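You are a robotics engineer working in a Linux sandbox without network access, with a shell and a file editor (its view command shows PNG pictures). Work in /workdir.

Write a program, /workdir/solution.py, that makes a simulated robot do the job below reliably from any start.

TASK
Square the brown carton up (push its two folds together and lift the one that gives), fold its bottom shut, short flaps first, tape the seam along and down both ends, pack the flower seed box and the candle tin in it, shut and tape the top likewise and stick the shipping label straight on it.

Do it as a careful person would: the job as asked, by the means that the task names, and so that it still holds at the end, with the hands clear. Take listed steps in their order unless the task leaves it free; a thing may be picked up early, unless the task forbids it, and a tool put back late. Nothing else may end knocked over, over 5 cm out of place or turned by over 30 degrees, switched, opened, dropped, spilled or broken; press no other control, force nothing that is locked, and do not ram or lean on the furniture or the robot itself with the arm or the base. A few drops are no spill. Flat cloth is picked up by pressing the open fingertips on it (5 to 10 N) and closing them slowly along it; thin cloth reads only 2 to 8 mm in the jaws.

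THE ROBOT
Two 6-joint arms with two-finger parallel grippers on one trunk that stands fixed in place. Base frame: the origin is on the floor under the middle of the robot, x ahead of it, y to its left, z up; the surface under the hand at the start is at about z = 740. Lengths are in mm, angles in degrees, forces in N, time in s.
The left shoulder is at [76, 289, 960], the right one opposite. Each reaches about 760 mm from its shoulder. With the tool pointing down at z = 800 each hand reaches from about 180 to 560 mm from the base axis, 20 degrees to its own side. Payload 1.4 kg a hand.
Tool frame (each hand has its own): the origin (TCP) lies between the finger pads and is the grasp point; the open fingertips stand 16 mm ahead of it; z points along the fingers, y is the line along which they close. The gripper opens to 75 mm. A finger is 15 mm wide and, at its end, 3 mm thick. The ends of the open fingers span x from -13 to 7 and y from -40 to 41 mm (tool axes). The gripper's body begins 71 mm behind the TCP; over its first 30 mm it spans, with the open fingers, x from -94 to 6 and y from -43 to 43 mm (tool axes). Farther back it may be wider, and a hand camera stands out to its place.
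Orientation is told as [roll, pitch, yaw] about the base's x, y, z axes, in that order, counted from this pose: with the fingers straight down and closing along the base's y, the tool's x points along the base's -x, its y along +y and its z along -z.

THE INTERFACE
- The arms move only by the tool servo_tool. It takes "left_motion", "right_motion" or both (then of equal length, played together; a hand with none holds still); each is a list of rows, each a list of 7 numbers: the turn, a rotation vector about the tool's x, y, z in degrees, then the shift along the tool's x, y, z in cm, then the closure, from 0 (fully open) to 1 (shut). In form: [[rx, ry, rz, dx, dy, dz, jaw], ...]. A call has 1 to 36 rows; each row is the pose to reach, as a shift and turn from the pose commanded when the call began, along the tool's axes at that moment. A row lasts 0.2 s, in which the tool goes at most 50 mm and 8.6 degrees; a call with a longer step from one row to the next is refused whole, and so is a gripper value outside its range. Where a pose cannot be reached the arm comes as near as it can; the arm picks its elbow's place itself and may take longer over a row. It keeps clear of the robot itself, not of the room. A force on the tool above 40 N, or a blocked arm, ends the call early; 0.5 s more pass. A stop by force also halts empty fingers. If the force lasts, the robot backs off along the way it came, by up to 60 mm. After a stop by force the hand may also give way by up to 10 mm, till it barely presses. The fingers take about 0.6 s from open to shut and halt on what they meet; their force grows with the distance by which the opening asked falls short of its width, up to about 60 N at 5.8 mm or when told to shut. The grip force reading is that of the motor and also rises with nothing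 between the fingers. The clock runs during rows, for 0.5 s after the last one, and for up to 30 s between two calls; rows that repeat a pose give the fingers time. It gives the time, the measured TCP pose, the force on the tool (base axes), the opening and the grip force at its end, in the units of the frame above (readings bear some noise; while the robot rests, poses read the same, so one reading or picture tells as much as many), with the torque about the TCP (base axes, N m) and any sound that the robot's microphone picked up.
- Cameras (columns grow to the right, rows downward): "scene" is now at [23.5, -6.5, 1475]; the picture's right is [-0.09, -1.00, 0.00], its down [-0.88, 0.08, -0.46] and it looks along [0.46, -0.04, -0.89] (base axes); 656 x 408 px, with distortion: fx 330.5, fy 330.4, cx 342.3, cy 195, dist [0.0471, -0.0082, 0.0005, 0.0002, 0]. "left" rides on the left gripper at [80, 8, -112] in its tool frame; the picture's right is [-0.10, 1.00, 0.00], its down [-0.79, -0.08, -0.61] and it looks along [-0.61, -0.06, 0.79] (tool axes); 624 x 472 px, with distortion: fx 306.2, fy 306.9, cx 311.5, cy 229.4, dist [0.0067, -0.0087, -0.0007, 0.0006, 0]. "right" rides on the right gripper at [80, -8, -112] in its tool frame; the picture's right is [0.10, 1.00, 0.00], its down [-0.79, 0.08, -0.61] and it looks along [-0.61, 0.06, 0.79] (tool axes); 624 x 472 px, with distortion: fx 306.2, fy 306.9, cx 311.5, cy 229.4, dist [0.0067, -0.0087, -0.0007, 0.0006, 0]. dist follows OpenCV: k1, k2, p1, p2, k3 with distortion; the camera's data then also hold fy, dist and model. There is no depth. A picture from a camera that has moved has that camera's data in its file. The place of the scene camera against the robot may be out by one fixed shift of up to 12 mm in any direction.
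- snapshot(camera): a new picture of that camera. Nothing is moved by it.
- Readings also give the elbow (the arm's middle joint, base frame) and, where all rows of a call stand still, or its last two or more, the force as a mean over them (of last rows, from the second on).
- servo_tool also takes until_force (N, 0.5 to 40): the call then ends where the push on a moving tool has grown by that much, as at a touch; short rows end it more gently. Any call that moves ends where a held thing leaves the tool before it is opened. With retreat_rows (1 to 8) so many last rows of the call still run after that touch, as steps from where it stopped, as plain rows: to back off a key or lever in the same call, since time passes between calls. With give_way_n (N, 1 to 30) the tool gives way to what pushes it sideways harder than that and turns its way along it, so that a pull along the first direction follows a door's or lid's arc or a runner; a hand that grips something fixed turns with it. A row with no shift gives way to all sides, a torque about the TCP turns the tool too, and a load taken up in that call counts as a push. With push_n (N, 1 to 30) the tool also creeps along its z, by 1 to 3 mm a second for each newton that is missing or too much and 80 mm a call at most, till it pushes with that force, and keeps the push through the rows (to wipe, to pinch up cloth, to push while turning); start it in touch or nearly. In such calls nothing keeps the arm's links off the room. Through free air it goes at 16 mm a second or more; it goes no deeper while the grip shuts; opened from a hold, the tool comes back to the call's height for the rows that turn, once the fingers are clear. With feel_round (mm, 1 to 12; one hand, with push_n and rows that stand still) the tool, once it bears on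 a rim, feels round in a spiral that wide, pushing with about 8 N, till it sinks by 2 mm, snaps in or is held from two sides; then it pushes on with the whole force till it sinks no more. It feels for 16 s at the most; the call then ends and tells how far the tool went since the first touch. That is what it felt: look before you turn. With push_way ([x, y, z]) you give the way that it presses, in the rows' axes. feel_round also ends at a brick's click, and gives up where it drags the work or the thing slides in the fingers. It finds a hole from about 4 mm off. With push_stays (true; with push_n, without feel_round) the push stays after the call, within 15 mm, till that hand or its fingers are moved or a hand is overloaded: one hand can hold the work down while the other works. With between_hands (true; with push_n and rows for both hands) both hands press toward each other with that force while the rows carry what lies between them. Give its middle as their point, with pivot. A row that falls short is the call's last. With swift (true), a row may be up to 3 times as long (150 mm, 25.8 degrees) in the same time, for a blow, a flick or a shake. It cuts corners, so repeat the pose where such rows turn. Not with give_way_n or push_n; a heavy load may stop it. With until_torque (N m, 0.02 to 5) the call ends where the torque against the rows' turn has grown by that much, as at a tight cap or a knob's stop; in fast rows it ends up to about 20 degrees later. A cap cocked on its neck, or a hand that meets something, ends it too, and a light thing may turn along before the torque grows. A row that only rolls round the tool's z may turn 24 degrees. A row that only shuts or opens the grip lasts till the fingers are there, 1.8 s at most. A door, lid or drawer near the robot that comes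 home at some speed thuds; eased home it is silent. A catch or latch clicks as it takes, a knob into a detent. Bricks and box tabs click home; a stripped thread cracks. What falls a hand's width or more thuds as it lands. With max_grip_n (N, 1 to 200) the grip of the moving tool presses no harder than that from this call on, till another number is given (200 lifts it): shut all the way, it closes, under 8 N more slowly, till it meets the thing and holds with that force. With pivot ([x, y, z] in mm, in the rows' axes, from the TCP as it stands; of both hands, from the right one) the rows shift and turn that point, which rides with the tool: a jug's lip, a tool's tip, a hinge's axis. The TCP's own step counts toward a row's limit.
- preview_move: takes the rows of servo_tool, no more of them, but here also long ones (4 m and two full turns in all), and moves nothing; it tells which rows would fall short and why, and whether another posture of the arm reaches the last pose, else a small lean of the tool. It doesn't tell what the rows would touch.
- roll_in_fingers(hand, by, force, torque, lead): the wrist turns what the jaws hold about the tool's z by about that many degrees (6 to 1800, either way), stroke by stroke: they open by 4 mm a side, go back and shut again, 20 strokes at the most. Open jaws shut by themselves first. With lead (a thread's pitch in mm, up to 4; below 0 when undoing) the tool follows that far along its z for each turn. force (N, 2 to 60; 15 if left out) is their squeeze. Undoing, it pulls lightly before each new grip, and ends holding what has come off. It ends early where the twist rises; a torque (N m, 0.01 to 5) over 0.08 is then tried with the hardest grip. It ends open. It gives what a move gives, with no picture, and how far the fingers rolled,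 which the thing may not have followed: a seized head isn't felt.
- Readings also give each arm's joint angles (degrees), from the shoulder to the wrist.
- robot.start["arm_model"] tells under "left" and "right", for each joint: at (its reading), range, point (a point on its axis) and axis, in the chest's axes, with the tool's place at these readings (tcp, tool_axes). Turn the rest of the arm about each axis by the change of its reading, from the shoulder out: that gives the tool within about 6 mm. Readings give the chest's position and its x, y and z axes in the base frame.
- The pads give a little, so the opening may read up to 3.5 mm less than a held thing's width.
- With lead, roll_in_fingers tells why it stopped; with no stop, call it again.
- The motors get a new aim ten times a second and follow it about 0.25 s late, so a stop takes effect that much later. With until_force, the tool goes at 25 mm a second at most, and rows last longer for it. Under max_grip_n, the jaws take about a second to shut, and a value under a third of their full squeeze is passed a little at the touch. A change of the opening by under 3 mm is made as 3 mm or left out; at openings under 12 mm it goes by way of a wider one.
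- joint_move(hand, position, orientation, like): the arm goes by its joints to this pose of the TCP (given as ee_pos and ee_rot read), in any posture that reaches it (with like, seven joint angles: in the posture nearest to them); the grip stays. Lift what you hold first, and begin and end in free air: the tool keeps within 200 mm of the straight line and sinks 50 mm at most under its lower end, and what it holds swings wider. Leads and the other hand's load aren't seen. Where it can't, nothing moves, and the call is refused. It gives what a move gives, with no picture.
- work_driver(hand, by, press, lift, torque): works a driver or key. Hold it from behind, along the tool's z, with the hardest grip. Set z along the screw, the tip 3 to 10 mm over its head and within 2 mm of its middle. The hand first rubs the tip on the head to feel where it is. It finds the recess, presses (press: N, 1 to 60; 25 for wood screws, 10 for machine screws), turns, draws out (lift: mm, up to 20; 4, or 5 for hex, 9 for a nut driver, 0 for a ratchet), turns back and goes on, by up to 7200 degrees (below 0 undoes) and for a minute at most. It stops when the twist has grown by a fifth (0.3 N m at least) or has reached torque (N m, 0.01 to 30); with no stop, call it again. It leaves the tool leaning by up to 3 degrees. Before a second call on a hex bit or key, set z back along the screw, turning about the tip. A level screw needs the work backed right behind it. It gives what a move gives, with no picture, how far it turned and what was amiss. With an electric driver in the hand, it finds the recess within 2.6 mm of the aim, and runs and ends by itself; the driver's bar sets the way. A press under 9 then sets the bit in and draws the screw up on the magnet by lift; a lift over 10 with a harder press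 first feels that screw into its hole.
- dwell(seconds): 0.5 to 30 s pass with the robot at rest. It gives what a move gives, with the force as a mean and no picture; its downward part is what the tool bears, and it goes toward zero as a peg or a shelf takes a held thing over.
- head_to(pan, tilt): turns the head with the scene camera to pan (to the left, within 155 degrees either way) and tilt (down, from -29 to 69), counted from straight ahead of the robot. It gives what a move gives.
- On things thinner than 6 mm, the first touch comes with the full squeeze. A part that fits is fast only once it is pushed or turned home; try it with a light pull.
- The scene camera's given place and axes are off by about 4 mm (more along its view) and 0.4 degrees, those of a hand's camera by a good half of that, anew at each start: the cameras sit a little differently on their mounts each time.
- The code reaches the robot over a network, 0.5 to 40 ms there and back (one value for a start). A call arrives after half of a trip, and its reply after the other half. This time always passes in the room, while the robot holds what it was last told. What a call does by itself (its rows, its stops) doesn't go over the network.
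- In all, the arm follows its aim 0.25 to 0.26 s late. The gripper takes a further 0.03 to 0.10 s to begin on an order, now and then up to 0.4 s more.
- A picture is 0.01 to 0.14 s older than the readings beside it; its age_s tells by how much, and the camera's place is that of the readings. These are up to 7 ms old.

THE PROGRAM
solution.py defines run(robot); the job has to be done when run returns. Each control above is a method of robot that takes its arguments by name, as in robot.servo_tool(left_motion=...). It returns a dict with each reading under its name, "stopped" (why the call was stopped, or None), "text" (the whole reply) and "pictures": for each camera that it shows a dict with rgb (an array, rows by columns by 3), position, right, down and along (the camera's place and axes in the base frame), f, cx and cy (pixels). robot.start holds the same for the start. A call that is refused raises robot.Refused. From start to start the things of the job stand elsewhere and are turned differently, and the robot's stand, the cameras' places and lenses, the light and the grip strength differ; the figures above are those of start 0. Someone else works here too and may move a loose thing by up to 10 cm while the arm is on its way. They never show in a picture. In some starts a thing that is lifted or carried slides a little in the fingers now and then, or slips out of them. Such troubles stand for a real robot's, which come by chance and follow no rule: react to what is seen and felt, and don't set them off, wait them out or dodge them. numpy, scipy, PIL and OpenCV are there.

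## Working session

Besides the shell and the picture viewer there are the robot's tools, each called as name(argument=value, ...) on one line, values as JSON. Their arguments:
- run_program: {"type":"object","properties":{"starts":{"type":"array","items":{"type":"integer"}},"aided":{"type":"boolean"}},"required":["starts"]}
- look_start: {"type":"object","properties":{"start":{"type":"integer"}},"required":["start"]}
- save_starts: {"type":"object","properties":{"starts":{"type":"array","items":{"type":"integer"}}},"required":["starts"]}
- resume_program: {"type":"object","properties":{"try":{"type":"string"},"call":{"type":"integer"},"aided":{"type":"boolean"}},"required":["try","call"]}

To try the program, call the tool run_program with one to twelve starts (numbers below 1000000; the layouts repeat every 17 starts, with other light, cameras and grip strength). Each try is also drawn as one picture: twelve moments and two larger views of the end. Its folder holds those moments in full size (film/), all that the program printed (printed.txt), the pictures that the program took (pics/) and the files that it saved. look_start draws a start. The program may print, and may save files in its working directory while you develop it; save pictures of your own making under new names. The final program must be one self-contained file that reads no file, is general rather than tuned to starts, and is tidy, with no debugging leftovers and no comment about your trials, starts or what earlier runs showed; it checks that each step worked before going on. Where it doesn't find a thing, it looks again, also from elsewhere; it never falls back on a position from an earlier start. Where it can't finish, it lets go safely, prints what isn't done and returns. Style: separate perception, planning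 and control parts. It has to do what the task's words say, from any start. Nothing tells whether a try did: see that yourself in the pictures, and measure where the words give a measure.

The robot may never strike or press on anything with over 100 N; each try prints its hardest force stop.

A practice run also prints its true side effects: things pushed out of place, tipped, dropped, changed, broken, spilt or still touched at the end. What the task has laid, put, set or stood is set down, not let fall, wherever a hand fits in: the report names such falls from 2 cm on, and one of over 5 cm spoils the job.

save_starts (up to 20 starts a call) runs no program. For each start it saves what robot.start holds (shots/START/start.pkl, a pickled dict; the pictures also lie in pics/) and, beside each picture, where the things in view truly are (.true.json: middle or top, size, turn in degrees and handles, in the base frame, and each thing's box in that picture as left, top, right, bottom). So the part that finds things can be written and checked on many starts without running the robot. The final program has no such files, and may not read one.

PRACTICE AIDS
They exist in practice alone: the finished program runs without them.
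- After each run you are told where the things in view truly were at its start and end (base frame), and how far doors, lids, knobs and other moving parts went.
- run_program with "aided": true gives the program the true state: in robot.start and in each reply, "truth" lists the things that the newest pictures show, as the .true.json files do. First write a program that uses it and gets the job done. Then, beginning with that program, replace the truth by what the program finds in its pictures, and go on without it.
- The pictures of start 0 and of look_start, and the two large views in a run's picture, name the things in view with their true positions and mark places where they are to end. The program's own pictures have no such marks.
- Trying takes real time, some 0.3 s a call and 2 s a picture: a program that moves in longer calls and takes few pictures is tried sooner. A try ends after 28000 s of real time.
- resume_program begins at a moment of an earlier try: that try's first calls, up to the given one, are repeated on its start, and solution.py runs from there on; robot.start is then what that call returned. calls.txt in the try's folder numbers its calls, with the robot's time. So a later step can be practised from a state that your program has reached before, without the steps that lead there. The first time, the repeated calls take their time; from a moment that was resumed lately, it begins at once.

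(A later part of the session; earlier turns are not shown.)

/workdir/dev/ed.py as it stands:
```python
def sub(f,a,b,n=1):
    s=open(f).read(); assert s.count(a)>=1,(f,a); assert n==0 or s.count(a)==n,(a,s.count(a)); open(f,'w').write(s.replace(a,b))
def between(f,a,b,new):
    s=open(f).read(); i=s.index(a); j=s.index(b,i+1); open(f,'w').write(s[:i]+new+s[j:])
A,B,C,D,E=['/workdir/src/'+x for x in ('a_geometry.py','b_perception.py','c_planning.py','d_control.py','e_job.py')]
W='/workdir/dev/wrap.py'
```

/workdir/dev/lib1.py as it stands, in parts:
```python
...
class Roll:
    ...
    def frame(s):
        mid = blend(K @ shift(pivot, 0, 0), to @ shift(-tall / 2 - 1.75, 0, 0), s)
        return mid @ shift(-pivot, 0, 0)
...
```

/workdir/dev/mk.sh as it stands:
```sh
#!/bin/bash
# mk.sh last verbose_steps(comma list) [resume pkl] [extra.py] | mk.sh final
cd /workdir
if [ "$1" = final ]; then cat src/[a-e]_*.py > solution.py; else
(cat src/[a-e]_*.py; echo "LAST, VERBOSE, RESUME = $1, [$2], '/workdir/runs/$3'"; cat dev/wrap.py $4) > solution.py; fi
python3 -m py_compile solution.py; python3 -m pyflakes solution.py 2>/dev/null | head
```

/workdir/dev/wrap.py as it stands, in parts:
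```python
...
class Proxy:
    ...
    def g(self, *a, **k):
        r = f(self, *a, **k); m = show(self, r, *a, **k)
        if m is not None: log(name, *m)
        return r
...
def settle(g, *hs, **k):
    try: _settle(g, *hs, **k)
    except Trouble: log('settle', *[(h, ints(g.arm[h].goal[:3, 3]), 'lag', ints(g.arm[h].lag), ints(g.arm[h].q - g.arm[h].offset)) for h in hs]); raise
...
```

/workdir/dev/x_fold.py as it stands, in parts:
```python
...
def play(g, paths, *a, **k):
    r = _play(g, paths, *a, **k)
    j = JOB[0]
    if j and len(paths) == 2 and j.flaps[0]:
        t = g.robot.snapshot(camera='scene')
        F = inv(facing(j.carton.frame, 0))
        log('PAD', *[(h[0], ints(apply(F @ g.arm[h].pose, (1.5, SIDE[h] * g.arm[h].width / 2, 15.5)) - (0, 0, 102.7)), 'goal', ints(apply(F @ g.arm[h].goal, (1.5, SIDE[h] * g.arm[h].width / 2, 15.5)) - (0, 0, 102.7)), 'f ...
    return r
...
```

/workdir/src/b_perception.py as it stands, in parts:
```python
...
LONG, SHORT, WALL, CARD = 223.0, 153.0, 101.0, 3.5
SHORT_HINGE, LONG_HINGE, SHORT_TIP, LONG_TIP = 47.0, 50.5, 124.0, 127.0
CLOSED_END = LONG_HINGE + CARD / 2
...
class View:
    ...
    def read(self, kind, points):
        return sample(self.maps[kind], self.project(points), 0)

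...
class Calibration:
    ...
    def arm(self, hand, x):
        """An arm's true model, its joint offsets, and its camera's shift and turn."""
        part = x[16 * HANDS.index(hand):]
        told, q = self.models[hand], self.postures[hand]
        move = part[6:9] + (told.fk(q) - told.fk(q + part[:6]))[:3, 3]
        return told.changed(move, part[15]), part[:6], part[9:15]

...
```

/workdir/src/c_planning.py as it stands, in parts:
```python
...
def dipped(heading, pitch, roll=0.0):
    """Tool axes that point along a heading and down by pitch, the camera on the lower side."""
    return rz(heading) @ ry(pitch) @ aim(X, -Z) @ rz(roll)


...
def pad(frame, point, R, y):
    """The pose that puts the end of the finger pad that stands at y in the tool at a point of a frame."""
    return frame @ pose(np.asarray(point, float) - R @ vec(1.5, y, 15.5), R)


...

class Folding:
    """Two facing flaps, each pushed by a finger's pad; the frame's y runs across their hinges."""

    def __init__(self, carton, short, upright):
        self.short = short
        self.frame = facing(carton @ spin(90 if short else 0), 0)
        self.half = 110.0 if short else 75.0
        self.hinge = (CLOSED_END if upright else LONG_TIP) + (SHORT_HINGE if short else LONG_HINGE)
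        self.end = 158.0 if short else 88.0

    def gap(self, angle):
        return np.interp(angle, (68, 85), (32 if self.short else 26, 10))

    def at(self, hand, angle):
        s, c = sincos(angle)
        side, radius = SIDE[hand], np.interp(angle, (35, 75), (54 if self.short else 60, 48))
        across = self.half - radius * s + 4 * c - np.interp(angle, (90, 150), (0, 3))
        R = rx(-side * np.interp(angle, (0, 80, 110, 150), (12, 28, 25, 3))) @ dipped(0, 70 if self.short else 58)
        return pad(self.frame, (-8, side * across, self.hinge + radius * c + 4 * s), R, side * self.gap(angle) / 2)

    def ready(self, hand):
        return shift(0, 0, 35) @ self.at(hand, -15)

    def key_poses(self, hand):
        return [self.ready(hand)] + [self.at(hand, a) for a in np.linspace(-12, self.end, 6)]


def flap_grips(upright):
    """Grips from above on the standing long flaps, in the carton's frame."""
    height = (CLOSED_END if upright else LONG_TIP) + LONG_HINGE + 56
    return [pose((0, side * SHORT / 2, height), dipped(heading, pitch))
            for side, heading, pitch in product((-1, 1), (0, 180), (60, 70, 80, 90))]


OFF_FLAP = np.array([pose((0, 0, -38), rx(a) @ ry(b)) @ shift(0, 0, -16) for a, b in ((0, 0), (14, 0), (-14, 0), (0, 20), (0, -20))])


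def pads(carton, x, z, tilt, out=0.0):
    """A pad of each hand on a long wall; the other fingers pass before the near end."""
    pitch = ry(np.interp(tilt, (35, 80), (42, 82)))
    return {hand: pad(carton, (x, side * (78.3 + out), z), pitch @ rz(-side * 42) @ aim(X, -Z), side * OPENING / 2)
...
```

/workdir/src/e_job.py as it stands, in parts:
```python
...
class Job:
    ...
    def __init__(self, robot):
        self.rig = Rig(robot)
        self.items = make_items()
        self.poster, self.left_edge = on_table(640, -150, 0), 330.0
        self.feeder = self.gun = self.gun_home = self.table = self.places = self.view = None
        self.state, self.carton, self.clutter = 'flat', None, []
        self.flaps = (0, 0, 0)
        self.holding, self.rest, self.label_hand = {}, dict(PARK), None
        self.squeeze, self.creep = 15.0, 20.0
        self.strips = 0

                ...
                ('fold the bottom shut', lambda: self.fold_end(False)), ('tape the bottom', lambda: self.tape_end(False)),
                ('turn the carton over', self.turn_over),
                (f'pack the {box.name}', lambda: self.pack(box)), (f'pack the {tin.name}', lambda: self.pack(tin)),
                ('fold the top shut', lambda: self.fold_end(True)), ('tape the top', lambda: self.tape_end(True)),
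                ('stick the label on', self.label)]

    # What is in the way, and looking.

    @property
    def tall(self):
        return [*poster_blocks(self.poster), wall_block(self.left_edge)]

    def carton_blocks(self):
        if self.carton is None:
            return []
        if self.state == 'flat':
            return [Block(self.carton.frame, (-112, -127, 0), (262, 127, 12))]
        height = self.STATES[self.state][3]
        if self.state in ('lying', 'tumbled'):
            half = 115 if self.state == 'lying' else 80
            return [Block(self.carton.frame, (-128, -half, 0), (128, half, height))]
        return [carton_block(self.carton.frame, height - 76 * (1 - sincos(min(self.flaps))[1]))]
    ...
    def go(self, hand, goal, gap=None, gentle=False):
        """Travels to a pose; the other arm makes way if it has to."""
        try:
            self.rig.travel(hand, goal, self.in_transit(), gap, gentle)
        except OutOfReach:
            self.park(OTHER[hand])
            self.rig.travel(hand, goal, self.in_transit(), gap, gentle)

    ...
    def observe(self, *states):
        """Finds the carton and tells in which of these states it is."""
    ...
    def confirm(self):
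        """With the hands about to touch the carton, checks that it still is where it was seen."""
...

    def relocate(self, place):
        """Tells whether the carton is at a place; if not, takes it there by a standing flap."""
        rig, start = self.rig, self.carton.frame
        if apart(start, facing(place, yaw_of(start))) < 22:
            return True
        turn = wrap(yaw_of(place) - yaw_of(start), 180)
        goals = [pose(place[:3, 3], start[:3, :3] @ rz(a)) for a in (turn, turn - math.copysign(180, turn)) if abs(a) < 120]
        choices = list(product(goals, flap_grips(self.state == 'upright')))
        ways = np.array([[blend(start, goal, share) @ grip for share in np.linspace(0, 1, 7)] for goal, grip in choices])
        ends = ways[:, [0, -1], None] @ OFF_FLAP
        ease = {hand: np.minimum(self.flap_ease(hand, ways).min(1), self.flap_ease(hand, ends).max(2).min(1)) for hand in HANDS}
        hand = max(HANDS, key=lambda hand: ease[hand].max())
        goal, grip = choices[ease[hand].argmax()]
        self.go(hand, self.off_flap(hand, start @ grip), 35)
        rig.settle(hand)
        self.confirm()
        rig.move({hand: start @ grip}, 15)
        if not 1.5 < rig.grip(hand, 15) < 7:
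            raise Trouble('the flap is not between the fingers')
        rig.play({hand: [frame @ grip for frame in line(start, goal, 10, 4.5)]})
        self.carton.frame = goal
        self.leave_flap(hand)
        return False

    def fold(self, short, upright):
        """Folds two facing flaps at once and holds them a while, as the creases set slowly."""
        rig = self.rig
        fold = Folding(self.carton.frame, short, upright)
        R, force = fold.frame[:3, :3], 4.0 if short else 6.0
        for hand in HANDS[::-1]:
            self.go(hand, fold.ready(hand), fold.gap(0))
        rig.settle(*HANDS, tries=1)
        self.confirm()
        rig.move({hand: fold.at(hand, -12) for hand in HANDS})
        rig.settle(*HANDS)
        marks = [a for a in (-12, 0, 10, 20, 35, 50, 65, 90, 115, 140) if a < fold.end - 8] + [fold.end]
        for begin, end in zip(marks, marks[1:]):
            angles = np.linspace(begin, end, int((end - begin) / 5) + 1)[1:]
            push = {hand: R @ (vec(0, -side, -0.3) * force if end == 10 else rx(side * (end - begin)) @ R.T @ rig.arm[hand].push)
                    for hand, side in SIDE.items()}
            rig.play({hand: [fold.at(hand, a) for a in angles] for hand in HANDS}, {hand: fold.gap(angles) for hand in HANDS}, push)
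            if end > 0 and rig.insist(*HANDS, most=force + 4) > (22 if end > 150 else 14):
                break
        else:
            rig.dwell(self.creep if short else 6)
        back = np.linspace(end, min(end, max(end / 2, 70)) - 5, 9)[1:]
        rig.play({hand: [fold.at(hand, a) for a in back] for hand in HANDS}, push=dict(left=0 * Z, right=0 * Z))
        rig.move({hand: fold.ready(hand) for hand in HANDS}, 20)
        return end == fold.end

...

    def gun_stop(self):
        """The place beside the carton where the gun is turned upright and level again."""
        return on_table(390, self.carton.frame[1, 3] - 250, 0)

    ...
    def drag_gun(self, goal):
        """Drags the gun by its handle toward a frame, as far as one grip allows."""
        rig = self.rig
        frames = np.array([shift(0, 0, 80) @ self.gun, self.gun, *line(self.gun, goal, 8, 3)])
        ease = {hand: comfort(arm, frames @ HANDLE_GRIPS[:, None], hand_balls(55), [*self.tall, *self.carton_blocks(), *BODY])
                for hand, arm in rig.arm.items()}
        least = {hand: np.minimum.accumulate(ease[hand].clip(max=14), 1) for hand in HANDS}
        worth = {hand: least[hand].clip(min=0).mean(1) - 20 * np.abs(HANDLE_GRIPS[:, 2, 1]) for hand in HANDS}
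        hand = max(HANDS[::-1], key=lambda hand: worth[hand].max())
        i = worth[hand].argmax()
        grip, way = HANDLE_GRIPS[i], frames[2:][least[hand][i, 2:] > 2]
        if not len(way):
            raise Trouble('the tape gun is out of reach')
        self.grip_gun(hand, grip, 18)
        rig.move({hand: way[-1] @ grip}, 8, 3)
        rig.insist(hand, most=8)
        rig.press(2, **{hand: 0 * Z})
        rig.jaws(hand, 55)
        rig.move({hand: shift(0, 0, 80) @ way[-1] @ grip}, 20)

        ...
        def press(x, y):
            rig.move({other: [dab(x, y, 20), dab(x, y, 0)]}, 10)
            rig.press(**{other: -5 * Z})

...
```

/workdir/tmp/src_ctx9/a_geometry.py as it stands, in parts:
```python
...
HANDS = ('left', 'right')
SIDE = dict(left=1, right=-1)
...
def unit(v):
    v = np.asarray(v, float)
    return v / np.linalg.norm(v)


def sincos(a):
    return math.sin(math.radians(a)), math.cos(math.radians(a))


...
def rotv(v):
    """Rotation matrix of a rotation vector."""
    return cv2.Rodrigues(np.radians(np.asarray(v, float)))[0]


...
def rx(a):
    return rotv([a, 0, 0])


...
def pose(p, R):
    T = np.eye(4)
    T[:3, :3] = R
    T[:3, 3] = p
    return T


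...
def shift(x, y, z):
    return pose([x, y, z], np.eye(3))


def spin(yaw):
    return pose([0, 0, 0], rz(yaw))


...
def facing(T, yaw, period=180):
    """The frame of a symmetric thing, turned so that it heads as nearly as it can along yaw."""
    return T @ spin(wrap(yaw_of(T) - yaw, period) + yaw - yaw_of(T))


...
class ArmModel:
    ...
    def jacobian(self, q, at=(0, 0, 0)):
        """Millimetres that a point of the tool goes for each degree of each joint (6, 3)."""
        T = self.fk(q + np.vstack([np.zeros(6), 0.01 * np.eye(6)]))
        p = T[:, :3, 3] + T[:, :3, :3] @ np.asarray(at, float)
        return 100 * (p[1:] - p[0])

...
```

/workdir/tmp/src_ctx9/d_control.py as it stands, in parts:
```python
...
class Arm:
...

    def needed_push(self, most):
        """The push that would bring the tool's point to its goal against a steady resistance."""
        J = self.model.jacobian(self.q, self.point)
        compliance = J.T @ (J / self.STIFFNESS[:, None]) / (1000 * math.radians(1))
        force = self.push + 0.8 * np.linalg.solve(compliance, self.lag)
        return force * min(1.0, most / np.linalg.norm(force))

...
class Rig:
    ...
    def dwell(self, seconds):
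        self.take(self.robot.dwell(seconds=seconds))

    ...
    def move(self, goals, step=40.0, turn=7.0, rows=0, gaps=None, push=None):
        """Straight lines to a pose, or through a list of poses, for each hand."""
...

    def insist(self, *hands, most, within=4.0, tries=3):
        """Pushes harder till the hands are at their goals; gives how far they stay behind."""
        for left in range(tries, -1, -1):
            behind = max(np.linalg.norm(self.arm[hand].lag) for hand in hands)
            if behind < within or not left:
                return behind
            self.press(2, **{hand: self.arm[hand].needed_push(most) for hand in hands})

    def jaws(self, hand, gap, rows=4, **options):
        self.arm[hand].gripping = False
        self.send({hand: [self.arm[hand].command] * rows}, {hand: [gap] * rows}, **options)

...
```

```bash
cd /workdir; cat dev/wrap.py; cat dev/x_fold.py; cat dev/lg.sh dev/rl.sh; cat runs/078_start32/printed.txt | head -60
```

```text
# ---- dev wrapper
import pickle, os, time, traceback
np.set_printoptions(precision=1, suppress=True, linewidth=200)
LOG = open('log.txt', 'w')
def log(*a):
    print(f'{CLOCK[0]} {CLOCK[1]:.0f}s', *a, file=LOG, flush=True)
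CLOCK = [0, 0.0]
TRUTH = {}
class Proxy:
    def __init__(s, robot): s._r = robot; s.start = robot.start; s.Refused = robot.Refused
    def __getattr__(s, n):
        f = getattr(s._r, n)
        def call(**k):
            r = f(**k); CLOCK[0] += 1
            if 'time_s' in r: CLOCK[1] = r['time_s']
            if n == 'preview_move' and 'fall short' in r['text']: log('SHORT', r['text'][:170])
            if r.get('stopped'): log('STOP', r['stopped'][:150])
            if r.get('heard') and r['heard'] not in ('rip', 'snap'): log('HEARD', r['heard'])
            if n == 'snapshot':
                TRUTH.update({t['name']: t for t in r.get('truth') or []}); s.last = r
                if k['camera'] == 'scene' and r.get('truth'): log('   pic', brief(r['truth']))
            if n == 'servo_tool':
                s.forces = {h: np.array(r[h + '_force']) for h in HANDS}
                for h in HANDS:
                    if np.linalg.norm(s.forces[h]) > 28: log('FORCE', h, ints(s.forces[h]), 'at', ints(r[h + '_ee_pos']), 'q', ints(r[h + '_joint angles']))
            return r
        return call
def brief(truth):
    out = {}
    for t in truth:
        n = t['name']
        if 'now' in t:
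            k = ''.join(x[0] for x in n.split()[2:4]).upper().replace('W', 'w'); v = t['now']
            if k == 'Bw': v = 180 - v
            if k[1] == 'w': k = 'w'
            if abs(v) > 1.5: out[k] = f'{k}={v:.0f}'
        elif n == 'brown carton': out['~'] = f"c{[int(x) for x in t['centre']]} y{t['yaw']:.0f} t{t['tilt']}"
    return ' '.join(out[k] for k in sorted(out))
def true_of(name):
    t = TRUTH.get(name)
    return vec(*t['centre'][:2], t['yaw']) if t else None
def traced(cls, name, show):
    f = getattr(cls, name)
    def g(self, *a, **k):
        r = f(self, *a, **k); m = show(self, r, *a, **k)
        if m is not None: log(name, *m)
        return r
    setattr(cls, name, g)
traced(Job, 'find', lambda j, r, name, *a, **k: (name, place_of(r.frame), np.round(r.extra), f'q{r.quality:.2f}', *(['true', true_of(name)] if name in TRUTH else [])))
traced(Job, 'approach', lambda j, r, hand, name, *a: (hand, name, place_of(r)))
traced(Job, 'observe', lambda j, r, *a: (r,) if len(a) > 1 else None)
traced(Rig, 'held_up', lambda g, r, hand, by: (ints(g.arm[hand].lag),))
traced(Rig, 'grip', lambda g, r, hand, f: (hand, r))
traced(Rig, 'insist', lambda g, r, *a, **k: (round(r), *[g.arm[h].push.round() for h in a]) if r > 5 else None)
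traced(Calibration, 'extended', lambda _, r, *a: (lambda c: (c.places[-1] - true_of('brown carton') if TRUTH else c.places[-1], ''.join(n[0] for n in r[1]), 'L', c.x[:6], c.x[6:9], round(c.x[15], 1), 'R', c.x[16:22], c.x[22:25], round(c.x[31], 1), round(c.x[38], 3)))(r[0]))
traced(Job, 'plan_places', lambda j, r: ([place_of(getattr(j.places, k)).round().astype(int).tolist() for k in ('flat', 'bottom_across', 'bottom_along', 'top_across', 'top_along')],))
traced(Job, 'best_grip', lambda j, r, hand, item, *a: (hand, item.name, round(r[1], 1)))
traced(Taping, 'roll', lambda t, r, x, z, *a, **k: (round(x), z, (t.roller() - [0, 0, t.top]).round(), ''.join(w[0] for w in r)))
_find_label, _plan_label = find_label, plan_label
def find_label(v, f):
    r = _find_label(v, f); log('label', place_of(r), 'z', round(r[2, 3] - TABLE, 1)); return r
_refine, _tape_length, _find_roller = refine, tape_length, find_roller
def tape_length(*a):
    r = _tape_length(*a); log('tape length', round(r - LONG)); return r
def find_roller(*a):
    r = _find_roller(*a); log('roller off', r); return r
def refine(*a, **k):
    r = _refine(*a, **k)
    import sys
    if sys._getframe(1).f_code.co_name in ('confirm', 'approach', 'descend', 'find_roller'): log('  refit', f'q{r.quality:.2f} d{apart(r.frame, a[2]):.0f}')
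    return r
STEP = [0]
def ints(v): return ','.join(str(int(round(x))) for x in v)
traced(Rig, 'play', lambda g, r, paths, *a, **k: [f"{h[0].upper()} {ints(apply(g.arm[h].pose, g.arm[h].point))} lag {ints(g.arm[h].lag)} F {ints(g.robot.forces[h])} |" for h in paths] if STEP[0] in VERBOSE else None)
def touch(g, r, paths, *a, **k):
    tips = {h: apply(g.arm[h].goal, (1.5, 0, 15))[2] - TABLE for h in paths}
    if len(paths) == 2 and max(tips.values()) < 2 and g.left.push[2] < -1.5:
        return ['TOUCH'] + [(apply(g.arm[h].pose, (1.5, 0, 15)) - apply(g.arm[h].goal, (1.5, 0, 15)) * (1, 1, 0) - TABLE * Z) for h in HANDS]
traced(Rig, 'play', touch)
_settle = Rig.settle
def settle(g, *hs, **k):
    try: _settle(g, *hs, **k)
    except Trouble: log('settle', *[(h, ints(g.arm[h].goal[:3, 3]), 'lag', ints(g.arm[h].lag), ints(g.arm[h].q - g.arm[h].offset)) for h in hs]); raise
Rig.settle = settle
_print = print
def print(*a, **k):
    if 'file' not in k: log('!!', *a)
    _print(*a, **k)
class Pick(pickle.Pickler):
    def persistent_id(s, o):
        if isinstance(o, Proxy): return 'robot'
        if callable(o) and getattr(o, '__name__', '') in globals() and not isinstance(o, type): return o.__name__
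        if isinstance(o, type) and globals().get(o.__name__) is o: return o.__name__
        if isinstance(o, View): return 'None'
def run(robot):
    robot = Proxy(robot); first = 0
    if robot.start['time_s'] > 0.5:
        class Un(pickle.Unpickler):
            def persistent_load(s, n): return robot if n == 'robot' else None if n == 'None' else globals()[n]
        first, CLOCK[:], job = Un(open(RESUME, 'rb')).load()
        fresh = make_items()
        for a, b in zip(job.items, fresh): a.way, a.lean, a.force, a.off_middle = b.way, b.lean, b.force, b.off_middle
        if first <= 6: job.rig.calibration.tips = {}
        job.rest = dict(PARK)
        job.__dict__.setdefault('clutter', [])
        if 'fixup' in globals(): fixup(job)
    else:
        job = Job(robot)
    steps = job.steps()
    for i, (name, step) in list(enumerate(steps))[first:LAST]:
        Pick(open(f'state{i}.pkl', 'wb')).dump((i, CLOCK, job))
        STEP[0] = i; log('== step', i, name); _print(f'[{i}:{CLOCK[0]}]', end=' ')
        try:
            if not job.attempt(step):
                print('not done:', name); return
        except Exception:
            print(traceback.format_exc()[-700:]); return
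    Pick(open(f'state{i + 1}.pkl', 'wb')).dump((i + 1, CLOCK, job))
    print('end', CLOCK)
_play = Rig.play
def play(g, paths, *a, **k):
    r = _play(g, paths, *a, **k)
    j = JOB[0]
    if j and len(paths) == 2 and j.flaps[0]:
        t = g.robot.snapshot(camera='scene')
        F = inv(facing(j.carton.frame, 0))
        log('PAD', *[(h[0], ints(apply(F @ g.arm[h].pose, (1.5, SIDE[h] * g.arm[h].width / 2, 15.5)) - (0, 0, 102.7)), 'goal', ints(apply(F @ g.arm[h].goal, (1.5, SIDE[h] * g.arm[h].width / 2, 15.5)) - (0, 0, 102.7)), 'ff', ints(g.arm[h].push), 'F', ints(g.robot.forces[h])) for h in HANDS])
    return r
Rig.play = play
JOB = [None]
def attempt(self, step):
    JOB[0] = self
    for _ in range(3):
        if step(): return True
Job.attempt = attempt
#!/bin/bash
# lg.sh run [from step] [to step]: compact log
awk -v a="${2:-0}" -v b="${3:-99}" '/== step/{s=$5} s>=a && s<=b' /workdir/runs/$1*/log.txt | sed -E 's/ +/ /g; s/\[ /[/g; s/\. / /g; s/\.\]/]/g' | awk '{k=$0; sub(/^[0-9]+ [0-9]+s /,"",k); if(k!=p) print; p=k}' | cut -c1-200
#!/bin/bash
/workdir/dev/lg.sh $1 $2 $2 | grep -E ' roll |!!' | awk '{$1="";$2="";$3=""; print}' | sed -E 's/^ +//; s/ \[/[/; s/-0([] ])/0\1/g' | tr '\n' ';' | cut -c1-${3:-2600}; echo
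[14:762] not done: fold the top shut
```

```bash
cd /workdir; cat dev/off.py; grep -n "def standing_shape" -A32 src/b_perception.py; sed -n 1,30p src/b_perception.py | grep -n "LONG\|SHORT\|CARD"; grep -n "^LONG\|^SHORT\|^CARD\|^CLOSED\|^TABLE" src/*.py
```

```text
import pickle, json, glob, sys, os, time
for f in sorted(glob.glob('/workdir/src/[a-e]_*.py')): exec(compile(open(f).read(), f, 'exec'))
exec(open('/workdir/dev/model.py').read())
np.set_printoptions(precision=1,suppress=True,linewidth=170)
M={h:ArmModel(MODEL[h],vec(0.1,0,960.1)) for h in HANDS}
_b=open('/workdir/dev/base.py').read(); exec(_b[_b.index('def loadpic'):])
def draw(v,items,zoom=1,box=None):
    im=cv2.resize(v.rgb,None,fx=zoom,fy=zoom,interpolation=cv2.INTER_CUBIC)
    for layers,frame in items:
        for kind,solids in layers.items():
            m=np.zeros(im.shape[:2],np.uint8)
            for s in solids: cv2.fillConvexPoly(m,cv2.convexHull((((v.project(apply(frame,s))+.5)*zoom-.5)*16).astype(np.int32)),1,shift=4)
            im[(m-cv2.erode(m,np.ones((3,3),np.uint8),borderValue=1))>0]=dict(card=(255,0,0),thing=(0,0,255),green=(255,255,0)).get(kind,(255,0,255))
    if box is not None: im=im[int(box[1]*zoom):int(box[3]*zoom),int(box[0]*zoom):int(box[2]*zoom)]
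    return im.copy()
def crop(v,layers,frame,size=330,pad=12):
    p=v.project(apply(frame,np.vstack([s for ss in layers.values() for s in ss]))); c=(p.min(0)+p.max(0))/2; r=np.ptp(p,axis=0).max()/2+pad
    lo=np.maximum(c-r,0); return draw(v,[(layers,frame)],size/2/r,(*lo,*(lo+2*r)))
class _Un(pickle.Unpickler):
    def persistent_load(s, n): return None if n in ('robot', 'None') else globals()[n]
def loadjob(f): return _Un(open('/workdir/runs/' + f, 'rb')).load()[2]
def sceneview(job, f):
    v = View(loadpic('/workdir/runs/' + f), 'scene'); v.T = job.rig.calibration.camera(v); return v
def calviews(run):
    """batches of (views, true flat carton frame) of a run"""
    import re
    job = loadjob(run + '/state0.pkl'); d = f'/workdir/runs/{run}/pics/'
    mount = {h: inv(job.rig.arm[h].reading) @ View(loadpic(d + f'000_{h}.png'), h).told for h in HANDS}
    fs = sorted(glob.glob(d + '*.png'), key=lambda f: int(os.path.basename(f).split('_')[0]))[3:]
    kinds = ''.join(os.path.basename(f).split('_')[1][0] for f in fs); out = []
    truths = []
    for l in open(f'/workdir/runs/{run}/log.txt'):
        m = re.search(r'c\[(-?\d+), (-?\d+), \d+\] y(-?\d+)', l)
        if m: last = [float(x) for x in m.groups()]
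        if ' add ' in l: truths.append(last)
    for m, t in zip(re.finditer('l{3,}r{3,}s', kinds), truths):
        vs = []
        for f in fs[m.start():m.end()]:
            n = os.path.basename(f)[:-4].split('_')[1]; v = View(loadpic(f), n)
            if n != 'scene': v.tool = v.told @ inv(mount[n])
            vs.append(v)
        out.append((vs[-1:] + vs[:-1], on_table(*t)))
    return job, out
def picat(run, call):
    """file of the last picture taken up to that call"""
    n = sum(1 for l in open(f'/workdir/runs/{run}/calls.txt') if l.split()[0].isdigit() and int(l.split()[0]) <= call and 'snapshot' in l)
    fs = sorted(glob.glob(f'/workdir/runs/{run}/pics/*.png'), key=lambda f: int(os.path.basename(f).split('_')[0]))
    total = sum('snapshot' in l for l in open(f'/workdir/runs/{run}/calls.txt'))
    return fs[len(fs) - 1 - (total - n)][len('/workdir/runs/'):]
def handview(job, run, call):
    f = picat(run, call); n = os.path.basename(f)[:-4].split('_')[1]; v = View(loadpic('/workdir/runs/' + f), n)
    if n != 'scene':
        j0 = loadjob(run + '/state0.pkl')
        v.tool = v.told @ inv(inv(j0.rig.arm[n].reading) @ View(loadpic(f'/workdir/runs/{run}/pics/000_{n}.png'), n).told)
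    v.T = job.rig.calibration.camera(v); return v
143:def standing_shape(taped):
144-    """The carton with its tube upright, on open flaps or on its taped bottom; x along the seam."""
145-    def shape(corner=90.0, short=0.0, left=0.0, right=0.0):
146-        solids = carton_solids(corner, (short, left, short, right), (90,) * 4 if taped else (0,) * 4)
147-        return dict(card=[solid + (CLOSED_END if taped else LONG_TIP) * Z for solid in solids])
148-    return shape
149-
150-
151-def tumbled_shape():
152-    """The carton on an end wall, its open top toward -x; the frame lies under that wall's middle."""
153-    middle = pose((0, 0, (LONG + CARD) / 2), np.column_stack([Z, Y, -X]))
154-    return dict(card=[apply(middle, solid) for solid in carton_solids(90, (0,) * 4, (90,) * 4)])
155-
156-
157-def box_shape():
158-    return dict(thing=[corners((-42.5, -21, 0), (42.5, 21, 40))], green=[corners((-42.5, -21, 39), (42.5, 21, 40))])
159-
160-
161-def tin_shape():
162-    return dict(thing=[cylinder(0, 0, 27.5, 0, 42)], yellow=[cylinder(0, 0, 25, 41, 42)])
163-
164-
165-def spare_roll_shape():
166-    return dict(card=[cylinder(0, 0, 54.5, 0, 48)])
167-
168-
169-def gun_shape():
170-    """The tape gun on its side, x from the handle to the roller."""
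171-    handle, roll = corners((-153, -27, 16), (-25, -6, 42)), cylinder(39, 8, 54.5, 5, 53)
172-    return dict(thing=[handle, roll, cylinder(*ROLLER[:2], 12, 2, 54)], card=[roll],
173-                green=[handle, cylinder(39, 8, 33, 53, 54)])
174-
175-
3:LONG, SHORT, WALL, CARD = 223.0, 153.0, 101.0, 3.5
4:SHORT_HINGE, LONG_HINGE, SHORT_TIP, LONG_TIP = 47.0, 50.5, 124.0, 127.0
5:CLOSED_END = LONG_HINGE + CARD / 2
src/a_geometry.py:20:TABLE = 740.0
src/b_perception.py:3:LONG, SHORT, WALL, CARD = 223.0, 153.0, 101.0, 3.5
src/b_perception.py:4:SHORT_HINGE, LONG_HINGE, SHORT_TIP, LONG_TIP = 47.0, 50.5, 124.0, 127.0
src/b_perception.py:5:CLOSED_END = LONG_HINGE + CARD / 2
src/c_planning.py:74:TABLE_TOP = Block(BASE, (150, -1000, 600), (1000, 1000, TABLE))
```

```bash
cd /workdir; dev/lg.sh 078 14 14 | cut -c1-190 | head -70; echo; dev/lg.sh 077_start28 14 14 | head -40
```

```text
762 841s == step 14 fold the top shut
763 841s pic LB=90 w=88 c[455, -60, 792] y-91 t90
763 841s find carton [378.6 -62.5 -90.6] [92 3 3 -0] q0.82
770 852s pic BB=90 FB=90 LB=90 RB=90 w=88 c[455, -60, 792] y-91 t90
770 852s refit q0.78 d0
804 870s insist 6 [1 5 -3] [2 -3 -7]
814 900s pic LB=90 LT=88 w=88 c[454, -59, 792] y-91 t90
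814 900s find carton [378.3 -62 -90.9] [92 87 3 -0] q0.86
823 911s pic BB=90 FB=90 LB=90 LT=88 RT=88 w=88 c[454, -59, 792] y-91 t90
823 911s refit q0.88 d1
827 916s grip right 3.0
836 930s pic RT=88 w=88 c[437, -181, 792] y-166 t90
836 930s find carton [416.6 -109.7 12.9] [93 87 -4 2] q0.88
843 941s pic BB=90 FB=90 LB=90 LT=87 RT=88 w=88 c[437, -181, 792] y-166 t90
843 941s PAD ('l', '-8,94,91', 'goal', '-8,94,92', 'ff', '0,0,0', 'F', '-1,0,0') ('r', '-9,-94,92', 'goal', '-8,-94,92', 'ff', '0,0,0', 'F', '1,1,0')
844 941s pic BB=90 FB=90 LB=90 LT=87 RT=88 w=88 c[437, -181, 792] y-166 t90
844 941s refit q0.83 d1
847 941s pic BB=90 FB=90 LB=90 LT=87 RT=88 w=88 c[437, -181, 792] y-166 t90
847 941s PAD ('l', '-9,93,57', 'goal', '-8,91,58', 'ff', '0,0,0', 'F', '0,-1,1') ('r', '-7,-92,58', 'goal', '-8,-91,58', 'ff', '0,0,0', 'F', '1,0,1')
856 944s pic BB=90 FB=90 LB=90 LT=87 RT=88 w=88 c[437, -181, 792] y-166 t90
856 944s PAD ('l', '-8,82,61', 'goal', '-8,79,60', 'ff', '0,0,0', 'F', '0,2,-1') ('r', '-7,-79,65', 'goal', '-8,-79,60', 'ff', '0,0,0', 'F', '0,-1,0')
859 946s pic BB=90 BT=13 FB=90 FT=12 LB=90 LT=87 RT=88 w=88 c[436, -182, 792] y-167 t90
859 946s PAD ('l', '-9,66,60', 'goal', '-8,69,60', 'ff', '1,-6,-2', 'F', '-1,5,1') ('r', '-8,-64,65', 'goal', '-8,-68,60', 'ff', '-1,6,-2', 'F', '3,-5,2')
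862 946s pic BB=90 BT=13 FB=90 FT=13 LB=90 LT=87 RT=88 w=88 c[436, -182, 792] y-167 t90
862 946s PAD ('l', '-9,66,60', 'goal', '-8,69,60', 'ff', '1,-5,-2', 'F', '0,5,1') ('r', '-8,-63,64', 'goal', '-8,-68,60', 'ff', '0,6,-4', 'F', '0,-4,3')
865 947s pic BB=90 BT=13 FB=90 FT=13 LB=90 LT=87 RT=88 w=88 c[436, -182, 792] y-167 t90
865 947s PAD ('l', '-9,66,60', 'goal', '-8,69,60', 'ff', '1,-5,-2', 'F', '-3,6,2') ('r', '-8,-64,64', 'goal', '-8,-68,60', 'ff', '1,6,-5', 'F', '1,-3,4')
868 948s pic BB=90 BT=13 FB=90 FT=13 LB=90 LT=87 RT=88 w=88 c[436, -182, 792] y-167 t90
868 948s PAD ('l', '-9,66,60', 'goal', '-8,69,60', 'ff', '1,-5,-2', 'F', '0,4,2') ('r', '-8,-64,63', 'goal', '-8,-68,60', 'ff', '2,5,-6', 'F', '-1,-4,4')
868 948s insist 5 [1 -5 -2] [2 5 -6]
871 949s pic BB=90 BT=14 FB=90 FT=12 LB=90 LT=87 RT=88 w=88 c[436, -182, 792] y-167 t90
871 949s PAD ('l', '-9,64,60', 'goal', '-8,58,58', 'ff', '1,-4,-3', 'F', '-2,7,3') ('r', '-7,-65,59', 'goal', '-8,-58,58', 'ff', '2,4,-7', 'F', '0,-5,5')
874 950s pic BB=90 BT=17 FB=90 FT=14 LB=90 LT=87 RT=88 w=88 c[436, -182, 792] y-167 t90
874 950s PAD ('l', '-9,62,59', 'goal', '-8,59,58', 'ff', '2,-5,-4', 'F', '-2,6,3') ('r', '-7,-64,58', 'goal', '-8,-58,58', 'ff', '2,5,-8', 'F', '0,-5,5')
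877 951s pic BB=90 BT=21 FB=90 FT=14 LB=90 LT=87 RT=88 w=88 c[436, -182, 792] y-167 t90
877 951s PAD ('l', '-9,58,58', 'goal', '-8,58,58', 'ff', '3,-6,-4', 'F', '-4,6,4') ('r', '-7,-63,58', 'goal', '-8,-58,58', 'ff', '2,6,-8', 'F', '0,-5,5')
880 952s pic BB=90 BT=21 FB=90 FT=16 LB=90 LT=87 RT=88 w=88 c[436, -182, 792] y-167 t90
880 952s PAD ('l', '-9,58,58', 'goal', '-8,58,58', 'ff', '3,-6,-4', 'F', '-2,6,2') ('r', '-7,-61,58', 'goal', '-8,-58,58', 'ff', '1,7,-7', 'F', '1,-6,5')
883 953s pic BB=90 BT=36 FB=90 FT=23 LB=90 LT=87 RT=88 w=88 c[436, -182, 792] y-167 t90
883 953s PAD ('l', '-9,45,50', 'goal', '-8,44,51', 'ff', '3,-5,-6', 'F', '-2,3,5') ('r', '-6,-56,51', 'goal', '-8,-44,52', 'ff', '2,4,-9', 'F', '1,-6,5')
886 954s pic BB=90 BT=38 FB=90 FT=26 LB=90 LT=87 RT=88 w=88 c[436, -182, 792] y-167 t90
886 954s PAD ('l', '-9,44,49', 'goal', '-8,44,51', 'ff', '3,-5,-6', 'F', '-2,5,6') ('r', '-6,-53,50', 'goal', '-8,-44,52', 'ff', '1,6,-8', 'F', '0,-5,6')
889 955s pic BB=90 BT=38 FB=90 FT=31 LB=90 LT=88 RT=88 w=88 c[436, -182, 792] y-167 t90
889 955s PAD ('l', '-9,44,49', 'goal', '-8,44,51', 'ff', '3,-4,-5', 'F', '-2,3,5') ('r', '-6,-49,49', 'goal', '-8,-44,52', 'ff', '1,7,-7', 'F', '0,-7,5')
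892 956s pic BB=90 BT=39 FB=90 FT=32 LB=90 LT=88 RT=88 w=88 c[436, -182, 792] y-167 t90
892 956s PAD ('l', '-9,42,48', 'goal', '-8,44,51', 'ff', '2,-4,-5', 'F', '-1,5,5') ('r', '-6,-48,48', 'goal', '-8,-44,52', 'ff', '-1,7,-6', 'F', '2,-6,4')
892 956s insist 6 [2 -4 -5] [-1 7 -6]
895 957s pic BB=90 BT=53 FB=90 FT=49 LB=90 LT=88 RT=88 w=88 c[436, -182, 792] y-167 t90
895 957s PAD ('l', '-8,34,38', 'goal', '-8,35,39', 'ff', '2,-3,-6', 'F', '-1,2,5') ('r', '-6,-37,38', 'goal', '-8,-35,39', 'ff', '0,5,-8', 'F', '2,-3,5')
898 958s pic BB=90 BT=69 FB=90 FT=68 LB=90 LT=89 RT=89 w=88 c[436, -182, 792] y-167 t90
898 958s PAD ('l', '-6,27,24', 'goal', '-8,30,25', 'ff', '2,-1,-6', 'F', '1,0,6') ('r', '-6,-29,24', 'goal', '-8,-30,25', 'ff', '0,3,-9', 'F', '1,-1,8')
901 960s pic BB=90 BT=87 FB=90 FT=90 LB=90 LT=90 RT=90 w=88 c[436, -182, 792] y-167 t90
901 960s PAD ('l', '-6,24,6', 'goal', '-8,27,6', 'ff', '1,1,-6', 'F', '0,-2,4') ('r', '-6,-28,5', 'goal', '-8,-28,5', 'ff', '1,0,-9', 'F', '0,0,10')
905 968s pic BB=90 BT=66 FB=90 FT=63 LB=90 LT=89 RT=89 w=88 c[436, -181, 792] y-167 t90
905 968s PAD ('l', '-8,27,28', 'goal', '-8,23,29', 'ff', '0,0,0', 'F', '-1,3,0') ('r', '-4,-27,33', 'goal', '-8,-23,28', 'ff', '0,0,0', 'F', '0,0,-2')
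908 970s pic BB=90 BT=50 FB=90 FT=52 LB=90 LT=88 RT=88 w=88 c[436, -181, 792] y-167 t90
908 970s PAD ('l', '-7,85,95', 'goal', '-8,87,94', 'ff', '0,0,0', 'F', '-1,1,-1') ('r', '-8,-88,99', 'goal', '-8,-87,94', 'ff', '0,0,0', 'F', '-1,0,-1')
908 970s !! not done: fold the top shut

800 888s == step 14 fold the top shut
800 888s find carton [374.8 -64.4 -90.3] [92 2 4 2] q0.80
807 900s pic BB=90 FB=90 LB=90 RB=90 w=88 c[453, -64, 792] y-90 t90
807 900s refit q0.74 d1
867 932s insist 7 [2 3 -6] [2 -3 -7]
877 962s pic LT=90 RT=87 w=88 c[452, -65, 792] y-91 t90
877 962s find carton [373.6 -65.4 -90.7] [92 87 3 -0] q0.87
882 972s pic BB=90 FB=90 LT=90 RT=87 w=88 c[452, -65, 792] y-91 t90
882 972s refit q0.87 d1
886 978s grip right 3.1
895 991s pic RT=87 w=88 c[444, -183, 792] y-167 t90
895 991s find carton [421.3 -110.2 12.5] [93 87 -5 3] q0.87
902 1002s pic BB=90 FB=90 LB=90 LT=90 RT=87 w=88 c[444, -183, 792] y-167 t90
902 1002s refit q0.78 d1
936 1018s insist 12 [2 -6 -3] [-1 7 -1]
944 1022s insist 7 [1 -6 -3] [-1 5 -2]
960 1032s insist 5 [-2 -0 -3] [1 -2 -4]
970 1049s pic BT=51 w=88 c[444, -183, 792] y-167 t90
970 1049s find carton [421 -109 12.7] [93 87 49 54] q0.92
```

```bash
cd /workdir; cat > tmp/e1.py <<'EOF'
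exec(open('/workdir/dev/ed.py').read())
between(D,"    def needed_push","    @property\n    def lag",'''    def needed_push(self, way, most):
        """The push, mainly along a way, that would bring the tool's point to its goal against a steady resistance."""
        J = self.model.jacobian(self.q, self.point)
        compliance = J.T @ (J / self.STIFFNESS[:, None]) / (1000 * math.radians(1))
        force = self.push + 0.8 * np.linalg.solve(compliance, self.lag)
        aside = force - force @ way * way
        along = self.push @ way + 0.8 * self.lag @ way / (way @ compliance @ way)
        return np.clip(along, 0, most) * way + aside * 3.5 / max(np.linalg.norm(aside), 3.5)

''')
between(D,"    def insist","    def jaws",'''    def insist(self, ways, most, within=4.0, tries=3):
        """Pushes harder along these ways till the hands are at their goals; gives how far they stay behind."""
        for _ in range(tries):
            if max(np.linalg.norm(self.arm[hand].lag) for hand in ways) > within:
                self.press(2, **{hand: self.arm[hand].needed_push(way, most) for hand, way in ways.items()})
        return max(self.arm[hand].lag @ way for hand, way in ways.items())

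''')
between(C,"class Folding:","OFF_FLAP =",'''class Folding:
    """Two facing flaps, each pushed by a finger's pad; the frame's y runs across their hinges."""

    def __init__(self, carton, short, upright, leans=(0, 0)):
        self.short, self.leans = short, dict(zip(HANDS, leans))
        self.frame = facing(carton @ spin(90 if short else 0), 0)
        self.half = 110.0 if short else 75.0
        self.hinge = (CLOSED_END if upright else LONG_TIP) + (SHORT_HINGE if short else LONG_HINGE)
        self.end = 158.0 if short else 88.0

    def angle(self, hand, mark):
        """A flap that leans to begin with keeps ahead of the mark."""
        return mark + np.interp(mark, (0, self.end), (self.leans[hand], 0))

    def gap(self, hand, mark):
        return np.interp(self.angle(hand, mark), (35, 55, 68, 85), (32, 32, 32, 10) if self.short else (36, 27, 26, 10))

    def way(self, hand, mark):
        return self.frame[:3, :3] @ rx(SIDE[hand] * self.angle(hand, mark)) @ (-SIDE[hand] * Y)

    def at(self, hand, mark):
        side, angle = SIDE[hand], self.angle(hand, mark)
        (s, c), radius = sincos(angle), np.interp(angle, (35, 75), (54 if self.short else 60, 48))
        across = self.half - radius * s + 4 * c - np.interp(angle, (90, 150), (0, 3))
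        R = rx(-side * np.interp(angle, (0, 80, 110, 150), (12, 28, 25, 3))) @ dipped(0, 70 if self.short else 58)
        return pad(self.frame, (-8, side * across, self.hinge + radius * c + 4 * s), R, side * self.gap(hand, mark) / 2)

    def ready(self, hand):
        return shift(0, 0, 35) @ self.at(hand, -15)

    def key_poses(self, hand):
        return [self.ready(hand)] + [self.at(hand, mark) for mark in np.linspace(-12, self.end, 6)]


def flap_grips(upright, leans):
    """Grips from above on the standing long flaps, in the carton's frame."""
    hinge = (CLOSED_END if upright else LONG_TIP) + LONG_HINGE
    return [pose((0, side * SHORT / 2, hinge), rx(side * lean)) @ pose((0, 0, 56), dipped(heading, pitch))
            for (side, lean), heading, pitch in product(zip((1, -1), leans), (0, 180), (60, 70, 80, 90))]


''')
between(E,"    def fold(self","    def gun_stop",'''    def fold(self, fold):
        """Folds two facing flaps at once and holds them a while, as the creases set slowly; gives the angle reached."""
        rig = self.rig
        for hand in HANDS[::-1]:
            self.go(hand, fold.ready(hand), fold.gap(hand, -15))
        rig.settle(*HANDS, tries=1)
        self.confirm()
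        rig.move({hand: fold.at(hand, -12) for hand in HANDS})
        rig.settle(*HANDS)
        rig.move({hand: fold.at(hand, 0) for hand in HANDS}, rows=2)
        marks = [a for a in (0, 20, 35, 50, 65, 90, 115, 140) if a < fold.end - 8] + [fold.end]
        push = {hand: (4.5 if fold.short else 7) * fold.way(hand, 0) for hand in HANDS}
        for begin, end in zip(marks, marks[1:]):
            angles = np.linspace(begin, end, int((end - begin) / 5) + 1)[1:]
            push = {hand: expr(side * (end - begin) * fold.frame[:3, 0]) @ push[hand] for hand, side in SIDE.items()}
            rig.play({hand: [fold.at(hand, a) for a in angles] for hand in HANDS}, {hand: fold.gap(hand, angles) for hand in HANDS}, push)
            behind = rig.insist({hand: fold.way(hand, end) for hand in HANDS}, 9 if fold.short or end > 65 else 14)
            push = {hand: arm.push for hand, arm in rig.arm.items()}
            if behind > (22 if end > 150 else 14):
                end -= behind
                break
        else:
            rig.dwell(20 if fold.short else 6)
        back = np.linspace(end, min(end, max(end / 2, 70)) - 5, 9)[1:]
        rig.play({hand: [fold.at(hand, a) for a in back] for hand in HANDS}, push=dict(left=0 * Z, right=0 * Z))
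        rig.move({hand: fold.ready(hand) if end > 60 else shift(0, 0, 45) @ rig.arm[hand].goal for hand in HANDS}, 20)
        return end

    def fold_end(self, upright):
        self.observe('upright' if upright else 'inverted')
        across, along = (self.places.top_across, self.places.top_along) if upright else (self.places.bottom_across, self.places.bottom_along)
        if min(self.leans) > 35:
            return True
        if self.relocate(along if self.flaps[0] else across):
            fold = Folding(self.carton.frame, not self.flaps[0], upright, self.leans if self.flaps[0] else (0, 0))
            reached = self.fold(fold)
            if fold.short:
                self.flaps = (88 * (reached == fold.end), 0, 0)
            else:
                self.flaps = (88, 0.55 * reached, 0.55 * reached) if reached > 12 else (0, 0, 0)
            self.strips = 0
        return False

''')
sub(E,"flap_grips(self.state == 'upright')","flap_grips(self.state == 'upright', self.leans)")
sub(E,'''    def relocate(self, place):''','''    @property
    def leans(self):
        """How far the two long flaps were last seen to lean in."""
        return [angle if angle > 7 else 0.0 for angle in self.carton.extra[2:]]

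    def relocate(self, place):''')
sub(E,"        self.squeeze, self.creep = 15.0, 20.0\n","        self.squeeze = 15.0\n")
sub(E,"        rig.insist(hand, most=8)\n","        rig.insist({hand: unit(rig.arm[hand].lag)}, 8)\n")
sub(W,"lambda g, r, *a, **k: (round(r), *[g.arm[h].push.round() for h in a]) if r > 5 else None)","lambda g, r, ways, *a, **k: (round(r), *[f'{g.arm[h].push @ w:.1f}/{np.linalg.norm(g.arm[h].lag):.0f}' for h, w in ways.items()]))")
EOF
python3 tmp/e1.py; sed -n 1,130p src/a_geometry.py
```

```text
"""Makes up a flat carton, packs it, tapes it shut and labels it, with two arms.

The parts: geometry, perception, planning, control, and the job itself. Lengths are in mm, angles in
degrees, forces in N. A frame or pose is a 4 x 4 matrix in the robot's base frame.
"""
import copy
import math
import re
from functools import cached_property
from itertools import product

import cv2
import numpy as np
from scipy import ndimage
from scipy.optimize import least_squares, minimize
from scipy.spatial.transform import Rotation

# ======================================================================================== geometry

TABLE = 740.0
HANDS = ('left', 'right')
SIDE = dict(left=1, right=-1)
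OTHER = dict(left='right', right='left')
OPENING = 75.0
X, Y, Z = np.eye(3)
BASE = np.eye(4)


class Trouble(Exception):
    """A step did not go as it should."""


def vec(*a):
    return np.array(a, float)


def unit(v):
    v = np.asarray(v, float)
    return v / np.linalg.norm(v)


def sincos(a):
    return math.sin(math.radians(a)), math.cos(math.radians(a))


def wrap(a, period=360):
    return (a + period / 2) % period - period / 2


def rotv(v):
    """Rotation matrix of a rotation vector."""
    return cv2.Rodrigues(np.radians(np.asarray(v, float)))[0]


def logr(R):
    """Rotation vector of a rotation matrix."""
    return np.degrees(Rotation.from_matrix(R).as_rotvec())


def rx(a):
    return rotv([a, 0, 0])


def ry(a):
    return rotv([0, a, 0])


def rz(a):
    return rotv([0, 0, a])


def pose(p, R):
    T = np.eye(4)
    T[:3, :3] = R
    T[:3, 3] = p
    return T


def inv(T):
    return pose(-T[:3, :3].T @ T[:3, 3], T[:3, :3].T)


def apply(T, points):
    return np.asarray(points, float) @ T[:3, :3].T + T[:3, 3]


def shift(x, y, z):
    return pose([x, y, z], np.eye(3))


def spin(yaw):
    return pose([0, 0, 0], rz(yaw))


def on_table(x, y, yaw):
    return pose([x, y, TABLE], rz(yaw))


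def yaw_of(T):
    return math.degrees(math.atan2(T[1, 0], T[0, 0]))


def place_of(T):
    return vec(T[0, 3], T[1, 3], yaw_of(T))


def facing(T, yaw, period=180):
    """The frame of a symmetric thing, turned so that it heads as nearly as it can along yaw."""
    return T @ spin(wrap(yaw_of(T) - yaw, period) + yaw - yaw_of(T))


def apart(A, B, reach=100.0):
    """How far two frames differ, a turn counted by what it does at that reach."""
    return np.linalg.norm(A[:3, 3] - B[:3, 3]) + reach * np.linalg.norm(A[:3, :3] - B[:3, :3]) / math.sqrt(2)


def nudge(T, six):
    return T @ pose(six[:3], rotv(six[3:]))


def difference(A, B):
    """The shift and the turn that nudge A to B."""
    step = inv(A) @ B
    return np.r_[step[:3, 3], logr(step[:3, :3])]


def from_rpy(r):
    return rz(r[2]) @ ry(r[1]) @ rx(r[0]) @ np.diag([-1.0, 1.0, -1.0])
```

```bash
cd /workdir; cat > tmp/e2.py <<'EOF'
exec(open('/workdir/dev/ed.py').read())
sub(E,"expr(side","rotv(side")
sub(E,"        if min(self.leans) > 35:\n","        if self.flaps[1] > 45 and min(self.leans) > 25:\n")
EOF
python3 tmp/e2.py; dev/mk.sh 15 "" 077_start32/state14.pkl
```

```text
(no output)
```

resume_program(try="077_start32", call=762, aided=true)

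```text
start 32: the program ran to its end; ended at 972 s after 117 calls; force stops 0; side effects: none; picture: runs/079_start32/film.png
truly, at the start (base frame, mm): brown carton middle [369.0, -47.0, 742.0], turned -66.0 degrees; flower seed box middle [374.0, 279.0, 760.0], turned -20.0 degrees; brown carton inside top [329.0, -65.0, 818.0], turned -66.0 degrees; candle tin middle [447.0, 159.0, 761.0], turned -176.0 degrees; shipping label middle [537.0, 191.0, 815.0], turned -100.0 degrees; brown carton left bottom flap middle [277.0, -50.0, 748.0], turned to 0.0 degrees (shut 90.0, open 0.0); brown carton front bottom flap middle [288.0, -84.0, 742.0], turned to 0.0 degrees (shut 90.0, open 0.0); brown carton left wall middle [355.0, -15.0, 748.0], turned to 2.0 degrees (shut 90.0, open 0.0); brown carton back bottom flap middle [350.0, -220.0, 751.0], turned to 0.0 degrees (shut 90.0, open 0.0); brown carton left top flap middle [432.0, 20.0, 748.0], turned to 0.0 degrees (shut 90.0, open 0.0); brown carton back wall middle [431.0, -183.0, 751.0], turned to 178.0 degrees (shut 90.0, open 0.0); brown carton front top flap middle [450.0, -10.0, 742.0], turned to 0.0 degrees (shut 90.0, open 0.0); label feeder middle [563.0, 186.0, 777.0], turned -100.0 degrees; spare tape roll middle [385.0, 405.0, 764.0], turned -90.0 degrees; brown carton back top flap middle [512.0, -147.0, 751.0], turned to 0.0 degrees (shut 90.0, open 0.0); spare printer roll middle [605.0, 375.0, 780.0], turned -90.0 degrees
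truly, at the end (base frame, mm): brown carton middle [438.0, -183.0, 792.0], turned -167.0 degrees; flower seed box middle [424.0, -156.0, 767.0], turned -171.0 degrees; candle tin middle [397.0, -95.0, 767.0], turned -111.0 degrees; shipping label middle [537.0, 191.0, 815.0], turned -100.0 degrees; spare tape roll middle [385.0, 405.0, 764.0], turned -90.0 degrees; green tape gun middle [462.0, -530.0, 769.0], turned -10.0 degrees; spare tape roll middle [465.0, -705.0, 764.0], turned -90.0 degrees; brown carton back top flap middle [405.0, -64.0, 867.0], turned to 51.8 degrees (shut 90.0, open 0.0); label feeder middle [563.0, 186.0, 777.0], turned -100.0 degrees; brown carton back wall middle [398.0, -34.0, 792.0], turned to 91.9 degrees (shut 90.0, open 0.0); brown carton right wall middle [309.0, -134.0, 792.0], turned to 88.1 degrees (shut 90.0, open 0.0); brown carton right top flap middle [346.0, -124.0, 840.0], turned to 88.5 degrees (shut 90.0, open 0.0)
truly, parts that move: brown carton left bottom flap turns from 90 (shut) to 0 (open) degrees: 0 at the start, 0 to 89.9 on the way, 89.7 at the end; brown carton front bottom flap turns from 90 (shut) to 0 (open) degrees: 0 at the start, 0 to 90.2 on the way, 90 at the end; brown carton left wall turns from 90 (shut) to 0 (open) degrees: 2 at the start, 2 to 88.1 on the way, 88.1 at the end; brown carton back bottom flap turns from 90 (shut) to 0 (open) degrees: 0 at the start, 0 to 90.2 on the way, 90 at the end; brown carton left top flap turns from 90 (shut) to 0 (open) degrees: 0 at the start, 0 to 148.2 on the way, 90 at the end; brown carton back wall turns from 90 (shut) to 0 (open) degrees: 178 at the start, 91.9 to 178 on the way, 91.9 at the end; brown carton front top flap turns from 90 (shut)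 to 0 (open) degrees: 0 at the start, -0.1 to 90.3 on the way, 52.6 at the end; brown carton back top flap turns from 90 (shut) to 0 (open) degrees: 0 at the start, -0.7 to 89.2 on the way, 51.8 at the end
[14:762] end [879, 972.4]
```

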